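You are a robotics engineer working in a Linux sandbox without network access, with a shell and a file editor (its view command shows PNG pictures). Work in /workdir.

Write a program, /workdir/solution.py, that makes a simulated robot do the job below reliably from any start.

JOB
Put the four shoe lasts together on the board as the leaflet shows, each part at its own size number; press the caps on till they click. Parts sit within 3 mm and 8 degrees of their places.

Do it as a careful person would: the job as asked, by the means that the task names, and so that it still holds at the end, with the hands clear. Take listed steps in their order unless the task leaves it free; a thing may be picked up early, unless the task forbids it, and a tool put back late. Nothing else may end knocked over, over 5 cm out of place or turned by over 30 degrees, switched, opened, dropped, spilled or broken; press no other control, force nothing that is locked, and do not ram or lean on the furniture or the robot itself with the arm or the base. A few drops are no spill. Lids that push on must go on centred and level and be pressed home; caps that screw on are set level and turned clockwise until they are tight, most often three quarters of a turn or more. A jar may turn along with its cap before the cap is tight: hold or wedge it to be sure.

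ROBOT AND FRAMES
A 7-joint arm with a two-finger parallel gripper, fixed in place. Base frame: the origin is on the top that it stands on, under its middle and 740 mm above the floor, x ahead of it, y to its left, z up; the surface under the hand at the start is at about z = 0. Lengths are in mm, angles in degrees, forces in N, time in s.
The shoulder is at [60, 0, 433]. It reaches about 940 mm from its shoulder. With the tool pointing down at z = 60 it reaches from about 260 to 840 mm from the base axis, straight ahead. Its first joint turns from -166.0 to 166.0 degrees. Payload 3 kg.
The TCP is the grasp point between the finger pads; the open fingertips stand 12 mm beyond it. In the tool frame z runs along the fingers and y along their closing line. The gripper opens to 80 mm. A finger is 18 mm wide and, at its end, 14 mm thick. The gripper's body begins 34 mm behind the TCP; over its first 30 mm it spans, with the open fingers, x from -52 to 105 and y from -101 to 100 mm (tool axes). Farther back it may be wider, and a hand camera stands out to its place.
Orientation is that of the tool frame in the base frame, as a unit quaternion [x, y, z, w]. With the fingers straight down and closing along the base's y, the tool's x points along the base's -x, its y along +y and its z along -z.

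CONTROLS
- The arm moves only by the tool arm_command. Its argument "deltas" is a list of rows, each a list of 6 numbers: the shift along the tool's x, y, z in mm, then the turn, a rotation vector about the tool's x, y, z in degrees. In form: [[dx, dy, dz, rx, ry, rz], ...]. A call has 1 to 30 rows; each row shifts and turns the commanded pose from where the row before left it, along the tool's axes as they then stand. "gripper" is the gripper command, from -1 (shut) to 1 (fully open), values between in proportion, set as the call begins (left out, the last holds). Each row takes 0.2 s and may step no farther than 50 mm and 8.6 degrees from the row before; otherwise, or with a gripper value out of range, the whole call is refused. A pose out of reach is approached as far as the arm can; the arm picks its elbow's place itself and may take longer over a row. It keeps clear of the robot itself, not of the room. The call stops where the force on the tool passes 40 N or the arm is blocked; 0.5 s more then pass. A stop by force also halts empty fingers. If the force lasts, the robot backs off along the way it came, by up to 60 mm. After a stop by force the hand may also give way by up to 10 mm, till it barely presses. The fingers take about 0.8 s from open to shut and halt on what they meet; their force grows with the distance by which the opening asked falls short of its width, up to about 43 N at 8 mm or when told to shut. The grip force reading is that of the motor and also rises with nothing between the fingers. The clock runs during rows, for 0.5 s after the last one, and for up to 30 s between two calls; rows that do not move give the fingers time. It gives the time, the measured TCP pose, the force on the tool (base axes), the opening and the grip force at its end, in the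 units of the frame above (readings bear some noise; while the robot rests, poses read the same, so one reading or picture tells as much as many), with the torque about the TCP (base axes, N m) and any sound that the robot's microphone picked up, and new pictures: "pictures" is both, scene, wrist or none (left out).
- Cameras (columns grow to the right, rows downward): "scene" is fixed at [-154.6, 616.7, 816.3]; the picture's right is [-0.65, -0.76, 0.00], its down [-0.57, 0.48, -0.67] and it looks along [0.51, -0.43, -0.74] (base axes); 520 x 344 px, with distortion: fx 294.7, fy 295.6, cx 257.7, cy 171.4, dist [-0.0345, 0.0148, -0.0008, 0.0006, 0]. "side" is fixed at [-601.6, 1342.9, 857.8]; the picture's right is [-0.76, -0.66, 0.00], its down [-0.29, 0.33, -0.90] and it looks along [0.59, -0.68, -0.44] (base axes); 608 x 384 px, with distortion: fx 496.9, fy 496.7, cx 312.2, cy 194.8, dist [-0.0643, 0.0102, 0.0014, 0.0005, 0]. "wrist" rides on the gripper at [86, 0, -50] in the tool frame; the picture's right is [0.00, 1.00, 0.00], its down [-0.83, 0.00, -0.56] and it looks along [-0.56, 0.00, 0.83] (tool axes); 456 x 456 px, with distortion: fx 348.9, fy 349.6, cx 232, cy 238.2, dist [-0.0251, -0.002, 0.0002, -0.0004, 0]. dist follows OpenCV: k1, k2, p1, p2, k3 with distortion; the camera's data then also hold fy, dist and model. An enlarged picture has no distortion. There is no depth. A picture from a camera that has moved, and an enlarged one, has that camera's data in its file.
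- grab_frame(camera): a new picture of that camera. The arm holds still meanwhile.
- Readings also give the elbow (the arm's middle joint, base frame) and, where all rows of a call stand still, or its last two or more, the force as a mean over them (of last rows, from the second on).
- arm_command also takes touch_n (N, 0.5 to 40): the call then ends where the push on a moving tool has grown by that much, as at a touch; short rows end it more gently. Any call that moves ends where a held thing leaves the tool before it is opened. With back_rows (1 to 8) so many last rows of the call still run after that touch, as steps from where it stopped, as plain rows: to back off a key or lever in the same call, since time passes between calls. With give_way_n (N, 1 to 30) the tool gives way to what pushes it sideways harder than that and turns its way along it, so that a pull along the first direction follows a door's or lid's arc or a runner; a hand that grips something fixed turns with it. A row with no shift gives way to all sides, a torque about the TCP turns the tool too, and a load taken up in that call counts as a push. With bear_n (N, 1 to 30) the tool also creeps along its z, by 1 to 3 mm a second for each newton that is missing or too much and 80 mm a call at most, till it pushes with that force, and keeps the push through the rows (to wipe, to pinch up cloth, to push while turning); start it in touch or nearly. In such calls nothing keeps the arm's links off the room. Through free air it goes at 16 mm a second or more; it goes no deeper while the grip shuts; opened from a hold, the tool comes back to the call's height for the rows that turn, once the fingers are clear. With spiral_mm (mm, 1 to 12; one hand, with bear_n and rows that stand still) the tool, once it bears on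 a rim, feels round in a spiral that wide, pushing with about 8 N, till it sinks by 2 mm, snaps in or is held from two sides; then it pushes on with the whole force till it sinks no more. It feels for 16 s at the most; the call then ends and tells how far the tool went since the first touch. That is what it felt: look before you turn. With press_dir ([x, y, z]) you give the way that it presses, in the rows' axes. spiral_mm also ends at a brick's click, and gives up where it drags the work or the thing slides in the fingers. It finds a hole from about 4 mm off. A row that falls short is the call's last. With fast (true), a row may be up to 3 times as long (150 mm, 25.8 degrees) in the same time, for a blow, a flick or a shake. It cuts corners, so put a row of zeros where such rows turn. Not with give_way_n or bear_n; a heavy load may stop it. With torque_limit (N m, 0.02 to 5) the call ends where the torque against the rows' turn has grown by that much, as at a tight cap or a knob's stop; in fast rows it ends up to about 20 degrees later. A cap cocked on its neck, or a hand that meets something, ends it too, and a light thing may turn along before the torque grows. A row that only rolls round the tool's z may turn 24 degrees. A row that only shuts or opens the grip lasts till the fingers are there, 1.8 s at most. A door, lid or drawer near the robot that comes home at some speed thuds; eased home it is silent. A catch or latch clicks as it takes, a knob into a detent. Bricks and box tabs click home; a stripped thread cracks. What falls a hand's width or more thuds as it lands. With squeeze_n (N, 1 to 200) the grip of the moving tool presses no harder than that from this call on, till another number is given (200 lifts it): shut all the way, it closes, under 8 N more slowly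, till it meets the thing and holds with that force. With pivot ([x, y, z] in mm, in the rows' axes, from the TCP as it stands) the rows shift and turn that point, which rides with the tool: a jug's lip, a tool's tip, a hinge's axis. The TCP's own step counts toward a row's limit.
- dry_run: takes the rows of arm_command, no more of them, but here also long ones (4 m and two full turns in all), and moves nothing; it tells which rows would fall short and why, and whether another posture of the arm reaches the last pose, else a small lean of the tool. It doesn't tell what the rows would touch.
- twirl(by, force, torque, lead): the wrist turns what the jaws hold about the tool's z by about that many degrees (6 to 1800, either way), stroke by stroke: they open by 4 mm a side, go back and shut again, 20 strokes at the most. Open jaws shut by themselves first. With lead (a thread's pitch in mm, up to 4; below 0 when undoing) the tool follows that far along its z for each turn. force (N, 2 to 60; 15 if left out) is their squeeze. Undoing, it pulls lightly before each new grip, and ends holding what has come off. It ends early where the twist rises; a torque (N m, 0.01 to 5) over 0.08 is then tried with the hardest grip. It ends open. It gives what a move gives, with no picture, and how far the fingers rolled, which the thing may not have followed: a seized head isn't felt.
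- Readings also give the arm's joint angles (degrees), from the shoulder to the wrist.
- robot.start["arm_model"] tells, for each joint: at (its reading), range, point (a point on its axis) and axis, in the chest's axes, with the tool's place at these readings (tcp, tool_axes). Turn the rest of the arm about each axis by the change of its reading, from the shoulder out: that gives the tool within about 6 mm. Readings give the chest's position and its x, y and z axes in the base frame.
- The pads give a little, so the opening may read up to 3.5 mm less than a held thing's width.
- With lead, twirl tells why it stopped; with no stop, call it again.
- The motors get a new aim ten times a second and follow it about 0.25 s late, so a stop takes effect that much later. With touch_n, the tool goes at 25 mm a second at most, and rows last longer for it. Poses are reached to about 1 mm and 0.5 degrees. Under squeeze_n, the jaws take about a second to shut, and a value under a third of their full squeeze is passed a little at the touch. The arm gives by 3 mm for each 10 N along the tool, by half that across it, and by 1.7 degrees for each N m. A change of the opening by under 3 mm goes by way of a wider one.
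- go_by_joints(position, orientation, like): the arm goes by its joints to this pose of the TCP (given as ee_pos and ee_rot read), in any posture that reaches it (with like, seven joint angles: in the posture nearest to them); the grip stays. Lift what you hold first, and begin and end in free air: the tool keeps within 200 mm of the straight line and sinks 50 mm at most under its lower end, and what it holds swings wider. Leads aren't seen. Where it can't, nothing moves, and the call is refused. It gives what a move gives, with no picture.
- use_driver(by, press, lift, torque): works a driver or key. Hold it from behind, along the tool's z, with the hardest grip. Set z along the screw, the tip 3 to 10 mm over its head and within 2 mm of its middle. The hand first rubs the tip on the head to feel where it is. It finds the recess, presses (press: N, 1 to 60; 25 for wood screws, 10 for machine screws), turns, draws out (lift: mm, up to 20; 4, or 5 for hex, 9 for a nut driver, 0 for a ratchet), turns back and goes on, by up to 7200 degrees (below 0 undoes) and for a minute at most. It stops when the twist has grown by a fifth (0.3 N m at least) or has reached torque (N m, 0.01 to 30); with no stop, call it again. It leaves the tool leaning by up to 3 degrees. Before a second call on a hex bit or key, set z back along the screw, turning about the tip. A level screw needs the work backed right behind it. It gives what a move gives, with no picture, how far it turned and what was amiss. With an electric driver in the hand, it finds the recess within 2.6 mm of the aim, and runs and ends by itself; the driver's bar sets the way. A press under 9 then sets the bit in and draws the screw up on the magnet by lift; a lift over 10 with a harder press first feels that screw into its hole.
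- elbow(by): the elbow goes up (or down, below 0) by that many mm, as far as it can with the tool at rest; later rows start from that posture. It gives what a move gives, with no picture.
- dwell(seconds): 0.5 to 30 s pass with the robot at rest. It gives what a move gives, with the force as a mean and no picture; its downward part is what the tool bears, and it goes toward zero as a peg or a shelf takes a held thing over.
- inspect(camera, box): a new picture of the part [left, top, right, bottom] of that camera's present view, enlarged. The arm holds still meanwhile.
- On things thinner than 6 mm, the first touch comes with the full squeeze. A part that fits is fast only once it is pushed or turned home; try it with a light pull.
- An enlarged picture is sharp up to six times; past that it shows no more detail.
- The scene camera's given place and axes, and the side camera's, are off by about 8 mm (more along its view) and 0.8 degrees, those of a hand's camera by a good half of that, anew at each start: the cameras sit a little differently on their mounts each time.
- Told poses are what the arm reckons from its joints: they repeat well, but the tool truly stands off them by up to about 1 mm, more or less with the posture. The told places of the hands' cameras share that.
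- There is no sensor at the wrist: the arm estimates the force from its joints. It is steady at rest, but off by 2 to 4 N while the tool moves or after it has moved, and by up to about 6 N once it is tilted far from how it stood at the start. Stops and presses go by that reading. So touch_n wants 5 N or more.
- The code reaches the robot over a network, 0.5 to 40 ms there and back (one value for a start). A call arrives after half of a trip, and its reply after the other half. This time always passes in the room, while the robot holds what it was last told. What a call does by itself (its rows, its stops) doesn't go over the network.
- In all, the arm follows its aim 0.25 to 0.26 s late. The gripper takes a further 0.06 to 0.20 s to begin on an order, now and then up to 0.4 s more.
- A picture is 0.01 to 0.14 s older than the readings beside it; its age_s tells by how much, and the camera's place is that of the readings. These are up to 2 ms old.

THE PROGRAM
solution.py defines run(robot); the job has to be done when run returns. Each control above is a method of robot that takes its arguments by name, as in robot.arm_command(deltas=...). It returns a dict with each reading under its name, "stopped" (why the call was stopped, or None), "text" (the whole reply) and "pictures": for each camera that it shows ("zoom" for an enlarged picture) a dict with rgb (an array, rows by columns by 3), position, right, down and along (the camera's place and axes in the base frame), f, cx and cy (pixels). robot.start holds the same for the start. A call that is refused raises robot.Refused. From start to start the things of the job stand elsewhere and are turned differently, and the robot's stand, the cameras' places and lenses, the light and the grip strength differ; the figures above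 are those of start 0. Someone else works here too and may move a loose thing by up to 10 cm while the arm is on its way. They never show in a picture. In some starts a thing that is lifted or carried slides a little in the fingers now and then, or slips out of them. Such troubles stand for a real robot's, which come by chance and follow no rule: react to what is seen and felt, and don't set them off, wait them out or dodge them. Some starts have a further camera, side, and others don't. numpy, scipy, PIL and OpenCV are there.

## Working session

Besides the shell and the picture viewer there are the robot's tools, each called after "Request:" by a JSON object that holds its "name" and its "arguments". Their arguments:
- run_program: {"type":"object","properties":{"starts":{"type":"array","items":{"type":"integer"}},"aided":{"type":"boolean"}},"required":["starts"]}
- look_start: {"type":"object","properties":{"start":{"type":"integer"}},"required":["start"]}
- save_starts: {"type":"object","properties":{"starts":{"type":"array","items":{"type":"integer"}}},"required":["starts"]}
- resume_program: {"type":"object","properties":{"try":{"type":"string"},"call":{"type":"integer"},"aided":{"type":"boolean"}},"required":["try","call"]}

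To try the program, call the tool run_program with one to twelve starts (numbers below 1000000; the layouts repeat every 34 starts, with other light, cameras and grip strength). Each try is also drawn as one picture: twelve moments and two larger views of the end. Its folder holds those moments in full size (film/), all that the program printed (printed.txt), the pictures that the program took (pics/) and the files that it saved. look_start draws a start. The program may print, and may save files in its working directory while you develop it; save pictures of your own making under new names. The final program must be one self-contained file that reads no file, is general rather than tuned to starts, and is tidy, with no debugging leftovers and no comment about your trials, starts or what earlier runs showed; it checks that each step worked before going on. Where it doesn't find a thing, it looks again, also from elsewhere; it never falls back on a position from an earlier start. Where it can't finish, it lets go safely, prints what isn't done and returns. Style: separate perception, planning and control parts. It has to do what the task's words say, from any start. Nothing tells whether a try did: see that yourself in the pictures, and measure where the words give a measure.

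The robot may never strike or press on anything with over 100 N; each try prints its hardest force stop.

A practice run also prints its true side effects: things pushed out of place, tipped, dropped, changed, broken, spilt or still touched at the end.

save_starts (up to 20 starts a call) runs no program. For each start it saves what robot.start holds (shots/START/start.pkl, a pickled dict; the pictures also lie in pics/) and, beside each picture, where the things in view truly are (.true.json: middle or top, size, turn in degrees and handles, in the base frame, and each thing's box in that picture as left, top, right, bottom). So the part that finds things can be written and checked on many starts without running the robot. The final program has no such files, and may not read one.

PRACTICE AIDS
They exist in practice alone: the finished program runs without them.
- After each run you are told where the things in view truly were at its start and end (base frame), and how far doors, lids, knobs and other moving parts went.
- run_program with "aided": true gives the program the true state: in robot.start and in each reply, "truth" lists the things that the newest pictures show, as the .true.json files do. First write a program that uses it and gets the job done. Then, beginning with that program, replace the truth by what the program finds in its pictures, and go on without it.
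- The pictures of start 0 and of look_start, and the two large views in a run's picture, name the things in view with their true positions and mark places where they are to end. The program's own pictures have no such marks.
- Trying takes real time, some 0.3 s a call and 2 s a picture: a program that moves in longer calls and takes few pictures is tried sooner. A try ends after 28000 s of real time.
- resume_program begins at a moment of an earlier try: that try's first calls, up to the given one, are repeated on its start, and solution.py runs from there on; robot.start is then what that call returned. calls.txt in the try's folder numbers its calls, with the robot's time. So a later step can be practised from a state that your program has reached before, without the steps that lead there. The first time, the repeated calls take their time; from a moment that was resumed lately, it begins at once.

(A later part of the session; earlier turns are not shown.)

```bash
cd /workdir && wc -l dev/m*.py && cat dev/m0_head.py && cat dev/m2_plan.py
```

```text
   318 dev/m0_head.py
   683 dev/m1_perc.py
   545 dev/m2_plan.py
   572 dev/m3_ctrl.py
    36 dev/m4_dev.py
    12 dev/mont.py
  2166 total
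"""Put four shoe lasts together on their board: heels on the pegs, foreparts down the dovetails, caps on the pins.

The file has four parts: geometry, perception, planning and control.
Lengths are in mm, angles in degrees, and poses are 4 x 4 matrices in the base frame unless named otherwise.
"""
import heapq
import itertools
from contextlib import suppress
from dataclasses import dataclass, field
from functools import lru_cache, reduce

import cv2
import numpy as np
from scipy import ndimage
from scipy.interpolate import PchipInterpolator
from scipy.optimize import least_squares, linear_sum_assignment
from scipy.spatial import ConvexHull, KDTree
from scipy.spatial.transform import Rotation

# ======================================================================================================================
# Geometry
#
# The frame of a last lies in its sole, in the middle of the joint, with x toward the toe. The board's frame is that of
# a last in the middle of the board. The frame of a cap lies in the middle of its open end.
# ======================================================================================================================

HEEL, FOREPART, CAP, SEAT = "heel", "forepart", "cap", "seat"
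SIZES = (21, 23, 25, 27)
LANE_Y = {21: -138.0, 23: -46.0, 25: 46.0, 27: 138.0}
BOARD_TOP = 14.0
BOARD_BOX = np.array([[-87.0, -189.0, -BOARD_TOP], [147.0, 189.0, 0.0]])
PEG_BOX = np.array([[-8.0, -4.0, 0.0], [8.0, 4.0, 20.0]])
LABEL_BOX = np.array([[115.0, -25.0, 0.0], [142.0, 25.0, 0.0]])
BOLT_BOX, BOLTS = np.array([[-6.0, -6.0, 0.0], [6.0, 6.0, 4.0]]), [(x, y) for x in (-75, 135) for y in (-177, 177)]
TENON_BOX = np.array([[-9.0, -7.0, 4.0], [0.0, 7.0, 42.0]])
SLOT_BOX = np.array([[-9.5, -8.0, -1.0], [0.5, 8.0, 65.0]])
CAP_RADIUS, CAP_HEIGHT, SEAT_RADIUS, PIN_HEIGHT = 10.0, 11.0, 7.0, 5.0
PIN_BOX = np.array([[-SEAT_RADIUS, -SEAT_RADIUS, -3.0], [SEAT_RADIUS, SEAT_RADIUS, PIN_HEIGHT]])
LEAFLET_WIDTH, LEAFLET_HEIGHT, LEAFLET_LEAN, LEAFLET_DEPTH = 420.0, 265.0, 150.0, 193.0
SHOULDER = np.array([60.0, 0.0, 433.0])
UPPER_ARM, FOREARM, ELBOW_OFFSET, WRIST_OFFSET, HAND_LENGTH = 316.0, 384.0, 82.5, 88.0, 207.0
JOINT_RANGE = np.array([[-164, 164], [-99, 99], [-164, 164], [6, 174], [-164, 164], [-33, 179], [-209, 119]], float)
STAND_BOX = np.array([[-200.0, -135.0, 70.0], [140.0, 215.0, 100.0]])
POST_BOX = np.array([[-190.0, 145.0, 100.0], [-140.0, 195.0, 800.0]])
TRUNK_BOX = np.array([[0.0, -60.0, 100.0], [120.0, 60.0, 480.0]])

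# The profile of the smallest last from heel (0) to toe (1). Each section is the upper half of a superellipse.
JOINT = 0.4
PROFILE = np.array([
    # along, width, middle, top, sole, exponent
    [0.00, 0.100, 0.00, 31.3, 0.00, 2.60],
    [0.01, 0.243, 0.00, 40.7, 0.00, 2.60],
    [0.03, 0.421, 0.00, 48.1, 0.00, 2.60],
    [0.06, 0.559, 0.00, 52.8, 0.00, 2.60],
    [0.10, 0.654, 0.00, 54.6, 0.00, 2.60],
    [0.15, 0.722, 0.00, 54.9, 0.00, 2.60],
    [0.20, 0.752, 0.00, 54.6, 0.00, 2.60],
    [0.25, 0.766, 0.00, 54.3, 0.00, 2.62],
    [0.30, 0.774, 0.00, 53.6, 0.00, 2.66],
    [0.35, 0.782, 0.00, 52.5, 0.00, 2.75],
    [0.40, 0.797, 0.00, 51.0, 0.00, 2.87],
    [0.45, 0.829, 0.00, 47.5, 0.00, 3.00],
    [0.50, 0.871, 0.00, 41.6, 0.00, 3.12],
    [0.55, 0.914, -0.07, 36.4, 0.00, 3.20],
    [0.60, 0.949, -0.30, 32.1, 0.00, 3.20],
    [0.65, 0.979, -0.66, 28.1, 0.00, 3.20],
    [0.70, 0.991, -1.10, 25.1, 0.00, 3.20],
    [0.75, 0.978, -1.75, 22.7, 0.00, 3.20],
    [0.80, 0.939, -2.50, 20.9, 0.00, 3.20],
    [0.85, 0.877, -3.38, 19.5, 0.20, 3.20],
    [0.90, 0.762, -4.30, 18.1, 1.56, 3.20],
    [0.94, 0.616, -5.28, 16.5, 3.62, 3.20],
    [0.97, 0.454, -6.10, 14.7, 5.19, 3.20],
    [0.99, 0.266, -6.60, 11.5, 6.38, 3.20],
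    [1.00, 0.100, -6.80, 9.0, 8.00, 3.20]])


def pose(position=(0.0, 0.0, 0.0), rotation=None):
    matrix = np.eye(4)
    matrix[:3, 3] = position
    if rotation is not None:
        matrix[:3, :3] = rotation
    return matrix


def shift(x=0.0, y=0.0, z=0.0):
    return pose((x, y, z))


def turn(x=0.0, y=0.0, z=0.0):
    """The pose that turns by this rotation vector."""
    return pose(rotation=Rotation.from_rotvec([x, y, z], degrees=True).as_matrix())


def inverse(frame):
    return pose(-frame[:3, :3].T @ frame[:3, 3], frame[:3, :3].T)


def carry(frame, points):
    """Points given in a frame, as seen from outside it."""
    return np.asarray(points, float) @ frame[:3, :3].T + frame[:3, 3]


def difference(first, second):
    """Shift and rotation vector that lead from the first pose to the second, in the first one's axes."""
    step = inverse(first) @ second
    return np.r_[step[:3, 3], Rotation.from_matrix(step[:3, :3]).as_rotvec(degrees=True)]


def stepped(frame, step):
    return frame @ shift(*step[:3]) @ turn(*step[3:])


def heading(vector):
    return np.degrees(np.arctan2(vector[1], vector[0]))


def tilt_of(frame):
    return np.degrees(np.arccos(np.clip(frame[2, 2], -1, 1)))


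def levelling(down):
    """The shortest turn that brings this direction straight down."""
    axis = np.cross(down, [0, 0, -1.0])
    return turn(*unit(axis + [1e-9, 0, 0]) * np.degrees(np.arctan2(np.linalg.norm(axis), -down[2])))


def wrapped(angle):
    return (angle + 180.0) % 360.0 - 180.0


def unit(vectors):
    return vectors / (np.linalg.norm(vectors, axis=-1, keepdims=True) + 1e-12)


def circle(count):
    angle = np.linspace(0, 2 * np.pi, count, endpoint=False)
    return np.c_[np.cos(angle), np.sin(angle), 0 * angle]


def corners(box):
    return np.array(list(itertools.product(*np.transpose(box))))


def box_points(box, spacing):
    counts = np.ceil(np.ptp(box, axis=0) / spacing).astype(int) + 1
    return np.array(list(itertools.product(*(np.linspace(*ends, n) for ends, n in zip(box.T, counts)))))


def box_distance(points, box):
    """Signed distance of points from a box that is given by its lowest and highest corner."""
    outside = np.maximum(box[0] - points, points - box[1])
    return np.linalg.norm(np.maximum(outside, 0.0), axis=-1) + np.minimum(outside.max(axis=-1), 0.0)


def last_length(size):
    return size * 20.0 / 3.0


def last_width(size):
    return 50.1 + 1.5 * (size - 21)


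def joint_height(size):
    return 51.0 + 1.45 * (size - 21)


def peg_x(size):
    return -0.24 * last_length(size)


def seat_on_heel(size):
    """The disc on which the cap sits."""
    return shift(peg_x(size), 0, 55.4 + 1.5 * (size - 21))


def last_profile(size, along):
    """x, half width, middle line, top, sole and the section's exponent at these shares of a last's length."""
    width, middle, top, sole, exponent = PchipInterpolator(PROFILE[:, 0], PROFILE[:, 1:])(along).T
    rise = joint_height(size) / joint_height(21)
    return (along - JOINT) * last_length(size), width * last_width(size) / 2, middle, top * rise, sole * rise, exponent


class Shape:
    """A body lofted through convex rings, with boxes where fittings hide its surface."""

    def __init__(self, rings, fittings=()):
        self.rings, self.fittings = rings, fittings
        self.points = np.vstack([rings[::2, ::3].reshape(-1, 3), rings[-1, ::3]] + [corners(box) for box in fittings])
        self.box = np.array([self.points.min(axis=0), self.points.max(axis=0)])
        self.centre = (rings.min(axis=(0, 1)) + rings.max(axis=(0, 1))) / 2
        ends = np.broadcast_to(rings[[0, -1]].mean(axis=1, keepdims=True), (2,) + rings.shape[1:])
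        lids = [ends + share * (rings[[0, -1]] - ends) for share in (0.2, 0.5, 0.8)]
        self.skin = np.vstack([np.concatenate([rings] + lids).reshape(-1, 3)] + [corners(box) for box in fittings])
        hull = ConvexHull(np.concatenate([rings[:-1:2], rings[-1:]])[:, ::2].reshape(-1, 3))
        wedges = hull.points[hull.simplices] - self.centre
        self.hull, self.planes = hull.points[hull.vertices], hull.equations
        self.mass = self.centre + np.average(wedges.sum(axis=1) / 4, axis=0, weights=np.abs(np.linalg.det(wedges)))
        grid = np.concatenate([ends[:1], rings, ends[1:]])
        beside = np.roll(grid, -1, axis=1)
        faces = unit(np.cross(beside[:-1] - grid[1:], beside[1:] - grid[:-1]))
        self.edges = np.concatenate([(grid + beside)[1:-1], (grid[:-1] + grid[1:])[1:-1]]).reshape(-1, 3) / 2
        self.one_side = np.concatenate([faces[:-1], faces[1:-1]]).reshape(-1, 3)
        self.other_side = np.concatenate([faces[1:], np.roll(faces, 1, axis=1)[1:-1]]).reshape(-1, 3)

    def gaps(self, points):
        """About how far these points lie outside the body."""
        return (points @ self.planes[:, :3].T + self.planes[:, 3]).max(axis=1)

    def contour(self, eye):
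        """Points where the surface turns away from the eye, and its normals there."""
        rays = self.edges - eye
        one, other = (rays * self.one_side).sum(1), (rays * self.other_side).sum(1)
        found = one * other < 0
        share = (one[found] / (one - other)[found])[:, None]
        return self.edges[found], unit((1 - share) * self.one_side[found] + share * self.other_side[found])


@lru_cache(maxsize=None)
def shape_of(kind, size):
    if kind in (CAP, SEAT):
        radius, levels = (CAP_RADIUS, np.linspace(0, CAP_HEIGHT, 7)) if kind == CAP else (SEAT_RADIUS, (-1.0, 0.0))
        return Shape(np.array([radius * circle(48) + [0, 0, z] for z in levels]))
    if kind == HEEL:
        along = np.r_[0, 0.005, 0.01, 0.02, 0.03, 0.045, np.linspace(0.06, JOINT, 18)]
        fittings = (carry(seat_on_heel(size), PIN_BOX),)
    else:
        along = np.r_[np.linspace(JOINT, 0.94, 28), 0.955, 0.97, 0.98, 0.99, 0.995, 1]
        fittings = (TENON_BOX,)
    x, half, middle, top, sole, exponent = (column[:, None] for column in last_profile(size, along))
    angle = np.linspace(0, np.pi, 41)
    radius = (np.abs(np.cos(angle)) ** exponent + np.abs(np.sin(angle)) ** exponent) ** (-1 / exponent)
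    across = np.hstack([radius * np.cos(angle), np.linspace(-1, 1, 18)[1:-1] + 0 * x])
    up = np.hstack([radius * np.sin(angle), np.zeros(16) + 0 * x])
    return Shape(np.stack([x + 0 * up, middle + half * across, sole + (top - sole) * up], axis=-1), fittings)


@dataclass(eq=False)
class Thing:
    """A part or a cap. Its pose is None while it is missing; one that is upset may have toppled."""
    kind: str
    size: int
    pose: np.ndarray = None
    last_seen: np.ndarray = None
    upset: bool = False
    placed: bool = False
    failures: float = 0.0
    tried: list = field(default_factory=list)

    @property
    def shape(self):
        return shape_of(self.kind, self.size)

    @property
    def centre(self):
        return carry(self.pose, self.shape.centre)

    @property
    def upright(self):
        return tilt_of(self.pose) < 7

    def lose(self, upset, near=None):
        self.last_seen = self.centre if near is None else near
        self.pose, self.upset, self.placed = None, upset, False

    def __str__(self):
        return f"{self.kind} {self.size}"


def finger_boxes(opening):
    """The two fingers in the tool frame: for each the tip and the shank."""
    half = opening / 2
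    left = [np.array([[-9.0, half, -8.0], [9.0, half + 14, 12.0]]),
            np.array([[-10.5, half, -34.0], [10.5, half + 25, -8.0]])]
    return left + [np.sort(box * [1, -1, 1], axis=0) for box in left]


def arm_frames(joints):
    """Poses of the forearm's end, of the link that bears the hand, and of the tool."""
    q1, q2, q3, q4, q5, q6, q7 = joints
    elbow = shift(*SHOULDER) @ turn(z=q1) @ turn(y=q2) @ turn(z=q3) @ shift(ELBOW_OFFSET, 0, UPPER_ARM) @ turn(y=q4)
    forearm = elbow @ shift(-ELBOW_OFFSET, 0, FOREARM) @ turn(z=q5)
    wrist = forearm @ turn(y=q6) @ shift(-WRIST_OFFSET, 0, HAND_LENGTH)
    return forearm, wrist, wrist @ turn(z=q7)


def tool_of(joints):
    return arm_frames(joints)[-1]


def angle_about(axis, first, second):
    return np.arctan2((np.cross(first, second) * axis).sum(axis=-1), (first * second).sum(axis=-1))


def postures(tool):
    """Joint angles that give this pose: two rows for each angle of the last joint, with NaN where there are none."""
    q7 = np.tile(np.radians(np.arange(*JOINT_RANGE[6], 1.5)), 2)[:, None]
    branch = np.repeat([1, -1], len(q7) // 2)[:, None]
    along, inward = tool[:3, 2], np.cos(q7) * tool[:3, 0] - np.sin(q7) * tool[:3, 1]
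    reach = tool[:3, 3] - HAND_LENGTH * along + WRIST_OFFSET * inward - SHOULDER
    upper, lower = np.hypot(UPPER_ARM, ELBOW_OFFSET), np.hypot(FOREARM, ELBOW_OFFSET)
    with np.errstate(invalid="ignore"):
        q4 = np.arccos(((reach ** 2).sum(axis=1, keepdims=True) - upper ** 2 - lower ** 2) / (2 * upper * lower))
        q4 += np.arctan2(ELBOW_OFFSET, UPPER_ARM) + np.arctan2(ELBOW_OFFSET, FOREARM)
        ahead = UPPER_ARM * np.cos(q4) + ELBOW_OFFSET * np.sin(q4) + FOREARM
        aside = ELBOW_OFFSET * (np.cos(q4) - 1) - UPPER_ARM * np.sin(q4)
        down, out = reach @ along[:, None], -(reach * inward).sum(axis=1, keepdims=True)
        q6 = np.arctan2(out, down) - branch * np.arccos(ahead / np.hypot(out, down))
    forearm = np.cos(q6) * along - np.sin(q6) * inward
    normal = (reach - ahead * forearm) / aside
    hinge, upper_arm = np.cross(forearm, normal), np.cos(q4) * forearm - np.sin(q4) * normal
    forward = np.sign(np.cross(upper_arm, hinge)[:, 2])
    q1 = np.arctan2(forward * upper_arm[:, 1], forward * upper_arm[:, 0])
    q2 = forward * np.arccos(np.clip(upper_arm[:, 2], -1, 1))
    q3 = angle_about(upper_arm, np.c_[-np.sin(q1), np.cos(q1), 0 * q1], hinge)
    q5 = angle_about(forearm, hinge, np.cross(along, inward))
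    middle = JOINT_RANGE.mean(axis=1)
    return middle + wrapped(np.degrees(np.c_[q1, q2, q3, q4, q5, q6, q7]) - middle)


# ======================================================================================================================
# Planning
#
# A grasp is the tool's pose in the frame of the thing. A way is a list of tool poses with straight moves between them.
# A posture is the seven joint angles.
# ======================================================================================================================

OPEN, FINGERTIP = 80.0, 12.0
STAND_OFF = 100.0
ATTEMPTS = 24
DOVETAIL_PLAY = shift(x=0.8)
TWIST_MIDDLE = -JOINT_RANGE[6].mean()
HAND_BOXES = [np.array(box, float) for box in (
    [[-21, -101, -150], [21, 101, -34]],    # palm, with the handle and the cable behind it
    [[-52, -18, -82], [-21, 18, -43]],      # block on the palm
    [[72, -13, -85], [110, 13, -50]],       # camera
    [[21, -13, -99], [82, 13, -68]],        # its stalk
    [[-48, -48, -290], [48, 48, -100]])]    # flange
FOREARM_BOX = np.array([[-55.0, -82.0, -265.0], [55.0, 125.0, 53.0]])
WRIST_BOX = np.array([[0.0, -56.0, -290.0], [136.0, 56.0, -155.0]])


def pointing_down(yaw, pitch=0.0):
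    """The tool with its camera looking toward yaw; with pitch above 0 the fingertips lead that way too."""
< truncated lines 353-587 >
... roll in (0, 8, -8)]
        return [(thing.centre, direction, 6 * abs(direction @ thing.pose[:3, 2])) for direction in directions]
    length, height = last_length(thing.size), joint_height(thing.size)
    if thing.kind == HEEL:
        points = [((-0.19 * length, 0, 0.38 * height), 0), ((-13, 0, 0.5 * height), 2.5)]
        turns = [(0, 0, 0), (0, 90, 0.5), (90, 0, 3), (10, 0, 2), (20, 0, 3), (0, 20, 4)]
    else:
        points = [((0.2 * length, -1, 12), 0), ((0.1 * length, 0, 14), 2), ((0.33 * length, -1, 8), 2.5)]
        turns = [(0, 0, 0), (90, 0, 1.5), (10, 0, 1), (20, 0, 1.5), (40, 0, 2.5), (0, 18, 4), (0, 35, 6)]
    turns += [(-roll, -yaw, cost) for roll, yaw, cost in turns if (roll + yaw) % 90]
    return [(carry(thing.pose, point), (thing.pose @ turn(x=roll, z=yaw))[:3, 1], aside + askew)
            for point, aside in points for roll, yaw, askew in turns]


@lru_cache(maxsize=None)
def hand_corners(opening):
    return np.vstack([corners(box) for box in finger_boxes(opening) + HAND_BOXES])


def deepest_grasp(thing, aim, ground, room, height):
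    """The grasp nearest to a tool pose that keeps this height over the ground; None if it is too shallow."""
    skin = carry(inverse(aim) @ thing.pose, thing.shape.skin)
    grasps = []
    for x in (0.0, -4.0, 4.0, -8.0, 8.0):
        between, beneath = (skin[np.abs(skin[:, 0] - x) < half] for half in (10.5, 24.0))
        near = between[np.abs(between[:, 2]) < FINGERTIP, 1]
        y = (near.min() + near.max()) / 2
        opening = min(OPEN, round(2 * np.abs(between[between[:, 2] < FINGERTIP + 2, 1] - y).max() + room))
        hand = carry(aim @ shift(x, y), hand_corners(opening))
        sunk = (ground(hand - 10 * aim[:3, 2]) + height - hand[:, 2]).max()
        z = min(0.0, sunk / aim[2, 2], beneath[:, 2].min() - HAND_BOXES[0][1, 2] - 2.5)
        held = between[np.abs(between[:, 2] - z - 2) < 10, 1]
        if z > (-13.0 if thing.kind == CAP else -22.0) and opening > np.ptp(near) + 6 and len(held):
            cost = np.hypot(x, z) / 7 + (thing.kind == CAP) * max(0.0, -9.0 - z)
            grasps.append(Grasp(inverse(thing.pose) @ aim @ shift(x, y, z), opening, np.ptp(held), cost))
    return min(grasps, key=lambda grasp: grasp.cost, default=None)


def loose_grasps(thing, ground):
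    """Grasps from all sides on a thing in any attitude, which serve for moving it or setting it upright."""
    fits = ((20.0, 1.8), (7.0, 1.8), (7.0, 5.3)) if thing.kind == CAP else ((20.0, 1.8), (10.0, 1.8))
    for point, across, cost in pinch_lines(thing):
        if abs(across[2]) > 0.42:
            continue
        for side, pitch, (room, height) in itertools.product((1, -1), range(-50, 36, 5), fits):
            aim = shift(*point) @ pointing_down(heading(side * across) - 90)
            aim = aim @ turn(x=-np.degrees(np.arcsin(side * across[2]))) @ turn(y=-pitch)
            if grasp := deepest_grasp(thing, aim, ground, room, height):
                grasp.cost += cost + abs(pitch) / 30 + 3 * abs(across[2]) + (room < 20)
                yield grasp
                spare = (OPEN - grasp.opening) / 2
                for aside in (-spare, spare) if room < 20 and spare > 4 else ():
                    yield Grasp(grasp.tool, OPEN, grasp.width, grasp.cost + 2, aside)


@lru_cache(maxsize=None)
def hand_leans():
    """Directions in the tool frame that can be made to point down."""
    return np.array([(turn(y=pitch) @ turn(x=roll))[:3, 2]
                     for pitch, roll in itertools.product(range(-70, 71, 5), range(-48, 49, 8))])


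@lru_cache(maxsize=None)
def toppling(shape):
    """A tree of directions in a shape's frame, and the likely cost of how it ends when let go with each one down."""
    cube = box_points(np.outer([-12, 12], [1, 1, 1]), 1)
    tree = KDTree(unit(cube[np.abs(cube).max(axis=1) > 11.5]))
    heights = ((shape.hull - shape.mass) @ tree.data.T).max(axis=0)
    near = tree.query(tree.data, 25)[1]
    lower = near[np.arange(tree.n), heights[near[:, :9]].argmin(axis=1)]
    for _ in range(7):
        lower = lower[lower]
    tilt = np.degrees(np.arccos(-tree.data[lower, 2]))
    return tree, np.where(tilt < 20, 0.0, 4 + tilt / 10)[near].mean(axis=1)


def landings(shape, in_hand, opening):
    """Costs and poses over the origin in which a held thing can be let go: best upright, or tipping over to that."""
    downs = np.vstack([hand_leans() @ in_hand[:3, :3], [0, 0, -1]])
    lowest, hand = ((points @ downs.T).max(axis=0)
                    for points in (shape.points, carry(inverse(in_hand), hand_corners(opening))))
    drop = np.maximum(0.0, hand + 3.0 - lowest)
    tree, outcomes = toppling(shape)
    tilt, lean = np.degrees(np.arccos(np.clip([-downs[:, 2], downs @ in_hand[2, :3]], -1, 1)))
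    costs = outcomes[tree.query(downs)[1]] + np.minimum(tilt, 90) / 12 + drop / 4 + (lean / 45) ** 3
    for best in costs.argsort():
        frame = levelling(downs[best])
        yield costs[best], shift(*-carry(frame, shape.mass)[:2], lowest[best] + drop[best]) @ frame


def backed_off(tool):
    return tool @ shift(z=-STAND_OFF)


def approach(tool):
    """The way straight in to a pose from its stand-off."""
    return [backed_off(tool)] + line(backed_off(tool), tool, 4)


def lift(thing, tool, opening, obstacles):
    """The way out from a grasp: up, as little as gives room for what follows, then back along the fingers."""
    def room(step):
        load_room = obstacles.thing_room(thing.shape, step @ inverse(tool) @ thing.pose) - 2
        return min(0.0, obstacles.hand_room(step, opening), load_room)

    ways = ([shift(z=rise) @ tool, shift(z=rise) @ backed_off(tool)] for rise in (10, 25, 45, 65, 1))
    return max(ways, key=lambda way: min(map(room, line(tool, way[0], 3)[1:] + line(*way, 8))))


def approach_cost(tool, opening, obstacles, slack=2.5):
    """The cost of going straight in to a pose: high where the hand cuts into the margins, infinite beyond slack."""
    way, room = approach(tool), 0.0
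    for step in way[::-1]:
        room = min(room, obstacles.hand_room(step, opening))
        if room < -slack:
            return np.inf
    cost, joints = easiest_posture(way[::2])
    if joints is None or obstacles.wrist_room(joints) < 0:
        return np.inf
    return 0.6 * cost + max(-2 * room, -10 * room - 20)


def goal_of(scene, thing):
    """Where a thing is to end. A heel has some play about its peg, which the forepart is to take out."""
    if thing.kind == HEEL:
        return scene.lane(thing.size)
    heel, peg = scene.thing(HEEL, thing.size).pose, shift(x=peg_x(thing.size))
    if thing.kind == FOREPART:
        return pose((heel @ peg)[:3, 3], scene.board[:3, :3]) @ inverse(peg) @ DOVETAIL_PLAY
    return heel @ seat_on_heel(thing.size)


def is_at_place(scene, thing):
    """A heel that stands upright near its place can only be on its peg; the others are measured against it."""
    if not thing.upright or not (thing.kind == HEEL or scene.thing(HEEL, thing.size).placed):
        return False
    error = np.linalg.norm(thing.centre - carry(goal_of(scene, thing), thing.shape.centre))
    return error < (6.0 if thing.kind == HEEL else 2.2)


def things_due(scene):
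    """The things of the leaflet's earliest unfinished step that are still worth trying, the least troublesome first."""
    left = [thing for thing in scene.things if not thing.placed and thing.failures < ATTEMPTS
            and (thing.kind == HEEL or scene.thing(HEEL, thing.size).placed)]
    return sorted((thing for thing in left if thing.kind == left[0].kind), key=lambda thing: thing.failures)


def goals_for(scene, thing, tool_in_thing):
    """The poses in which a held thing may end: a cap may be turned about its pin to suit the hand."""
    if thing.kind != CAP:
        return [goal_of(scene, thing)]
    return [goal_of(scene, thing) @ turn(z=yaw - yaw_of(tool_in_thing)) for yaw in (180, 0, 135, 225, 90, 270)]


def best_first(options, extra_cost):
    """The options of (cost, option) pairs by their cost plus an extra one, which is only worked out when needed."""
    queue = [(cost, number, False, option) for number, (cost, option) in enumerate(options)]
    heapq.heapify(queue)
    while queue:
        cost, number, complete, option = heapq.heappop(queue)
        if complete:
            yield option
        elif np.isfinite(cost := cost + extra_cost(option)):
            heapq.heappush(queue, (cost, number, True, option))


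def repeats(thing, tool):
    """How often the hand has already come to a thing in about this pose, which is given in the thing's frame."""
    return sum((np.abs(tool - tried) < [0.2, 0.2, 0.2, 4.0]).all() for tried in thing.tried)


def pick_plans(scene, thing, fitting, obstacles=None):
    """Grasps with which the thing can be taken and then assembled (if fitting) or set down; the best one first."""
    obstacles = obstacles or Obstacles(scene, without=[thing])

    def effort(grasp):
        tool, closing = grasp.at(thing.pose), np.linspace(grasp.width, grasp.opening, 3, endpoint=False)
        cost = approach_cost(tool, grasp.opening, obstacles, slack=2.5 if fitting else 3.8)
        if not np.isfinite(cost) or any(obstacles.hand_room(tool, opening) < -4.5 for opening in closing):
            return np.inf
        if not fitting:
            return cost + next(landings(thing.shape, inverse(grasp.tool), grasp.width + 20))[0]
        costs = (approach_cost(goal @ grasp.tool, grasp.width + 10, obstacles, slack=1.5)
                 for goal in goals_for(scene, thing, grasp.tool))
        return cost + next(filter(np.isfinite, costs), np.inf)

    if fitting:
        grasps = fitting_grasps(thing.kind, thing.size) if thing.upright else []
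    else:
        grasps = loose_grasps(thing, scene.ground)
    return best_first([(grasp.cost + 2.5 * repeats(thing, grasp.tool), grasp) for grasp in grasps], effort)


def blockers(scene, thing):
    """The loose neighbours without any one of which the thing could be taken."""
    for other in scene.known(but=thing):
        if (not other.placed and np.linalg.norm(other.centre - thing.centre) < 200
                and next(pick_plans(scene, thing, False, Obstacles(scene, without=[thing, other])), None)):
            yield other


def escapes(scene, thing, obstacles):
    """Costs and shifts by which a thing can slide from a tight place toward open ground."""
    tall = KDTree(obstacles.points[obstacles.points[:, 2] > 3 * BOARD_TOP, :2])
    needed = min(0.0, obstacles.thing_room(thing.shape, thing.pose)) - 2.0

    def fits(slide):
        return (obstacles.thing_room(thing.shape, shift(*slide) @ thing.pose) > needed
                and scene.off_table(thing.centre + slide) < max(30.0, scene.off_table(thing.centre)))

    def cost(slide):
        return np.linalg.norm(slide) / 50 - min(90.0, tall.query((thing.centre + slide)[:2])[0]) / 6

    for ahead in circle(24) @ scene.board[:3, :3].T:
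        slides = list(itertools.takewhile(fits, np.outer(range(10, 330, 10), ahead)))
        yield from ((cost(slide), slide) for slide in slides[3::4] if cost(slide) < cost(0 * slide))


def pusher(thing, ahead, rotation, ground):
    """The tool that stands behind a thing with shut fingers, ready to push through its centre of mass."""
    mass, hull = carry(thing.pose, thing.shape.mass), carry(thing.pose, thing.shape.hull)
    tool = shift(*mass) @ rotation @ shift(z=-FINGERTIP)
    tips = carry(tool, np.vstack([corners(box) for box in finger_boxes(0.0)[::2]]))
    back = (tips @ ahead).max() - (hull @ ahead).min() + 6.0
    return shift(z=max(mass[2] - 2.0, ground(mass) + 2.5) - tips[:, 2].min()) @ shift(*-back * ahead) @ tool


def shoves(scene, thing):
    """Tool poses at the start and at the end of pushes that free a thing which no grasp reaches; the best first."""
    around, along = Obstacles(scene), Obstacles(scene, without=[thing])
    stances = list(itertools.product(range(0, 360, 30), range(-40, 31, 10), (0, -15, 15)))
    options = []
    for cost, slide in sorted(escapes(scene, thing, along), key=lambda escape: escape[0])[:30]:
        for yaw, pitch, roll in stances:
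            start = pusher(thing, unit(slide), pointing_down(heading(slide) + yaw, pitch) @ turn(x=roll), scene.ground)
            askew = (abs(pitch) + abs(roll)) / 20 + 2 * (yaw % 90 > 0)
            again = 2.5 * repeats(thing, inverse(thing.pose) @ start)
            options.append((cost + askew + again, (start, shift(*slide) @ start)))

    def effort(ends):
        cost = approach_cost(ends[0], 0.0, around)
        if np.isfinite(cost) and all(along.hand_room(tool, 0.0) > -2.0 for tool in line(*ends, 12)):
            return cost + approach_cost(ends[1], 0.0, along)
        return np.inf

    return best_first(options, effort)


def free_spots(scene, thing):
    """Spots on the table with room all round, turned so that the thing is handy there; near ones first."""
    others = Obstacles(scene, without=[thing]).points[:, :2]
    others = np.vstack([others, carry(scene.board, box_points(BOARD_BOX, 30))[:, :2]])
    needed, spots = np.linalg.norm(np.ptp(thing.shape.hull[:, :2], axis=0)) / 2 + 12, []
    for angle, radius in itertools.product(range(-120, 121, 4), range(320, 660, 25)):
        frame = around_shoulder(angle, radius)
        room = np.linalg.norm(others - frame[:2, 3], axis=1).min()
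        if room > needed and scene.off_table(frame[:3, 3]) < 15:
            spots.append((np.linalg.norm(frame[:3, 3] - thing.centre) + abs(radius - 450) - 6 * min(room, 140), frame))
    ahead = 180 * (thing.kind == HEEL)
    return [frame @ turn(z=yaw + ahead) for _, frame in sorted(spots, key=lambda spot: spot[0])[:20:2]
            for yaw in (90, 135, 45, 180, 0, -45, -90)]


def search_places(last_seen):
    """Points to look at for a missing thing and the sides to look from: where it was, then all over the table."""
    near = [] if last_seen is None else [(last_seen, side) for side in (0, 180, 90, -90)]
    rings = ((420, 0, range(120, -121, -40)), (190, 180, range(-100, 101, 50)), (720, 0, range(125, -126, -25)),
             (420, 120, range(-100, 101, 40)))
    return near + [(around_shoulder(bearing, radius)[:3, 3], side)
                   for radius, side, bearings in rings for bearing in bearings]


def viewpoints(point, distance, yaws, obstacles):
    """Tool poses from which the camera has a point in the middle of its picture, the handiest first."""
    tools = []
    for yaw, pitch in itertools.product(yaws, (-15, 0, -30, 15)):
        camera = pointing_down(yaw, pitch) @ TOLD_MOUNT
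        tool = shift(*(point - distance * camera[:3, 2] - camera[:3, 3])) @ pointing_down(yaw, pitch)
        cramped = max(0.0, 270 - np.linalg.norm((tool[:3, 3] - SHOULDER)[:2])) / 15
        tools.append((abs(pitch + 10) / 10 + abs(wrapped(yaw - yaws[0])) / 60 + cramped, tool))

    def effort(tool):
        return easiest_posture([tool])[0] if min(obstacles.rooms(tool, OPEN)) >= 0 else np.inf

    return best_first(tools, effort)
```

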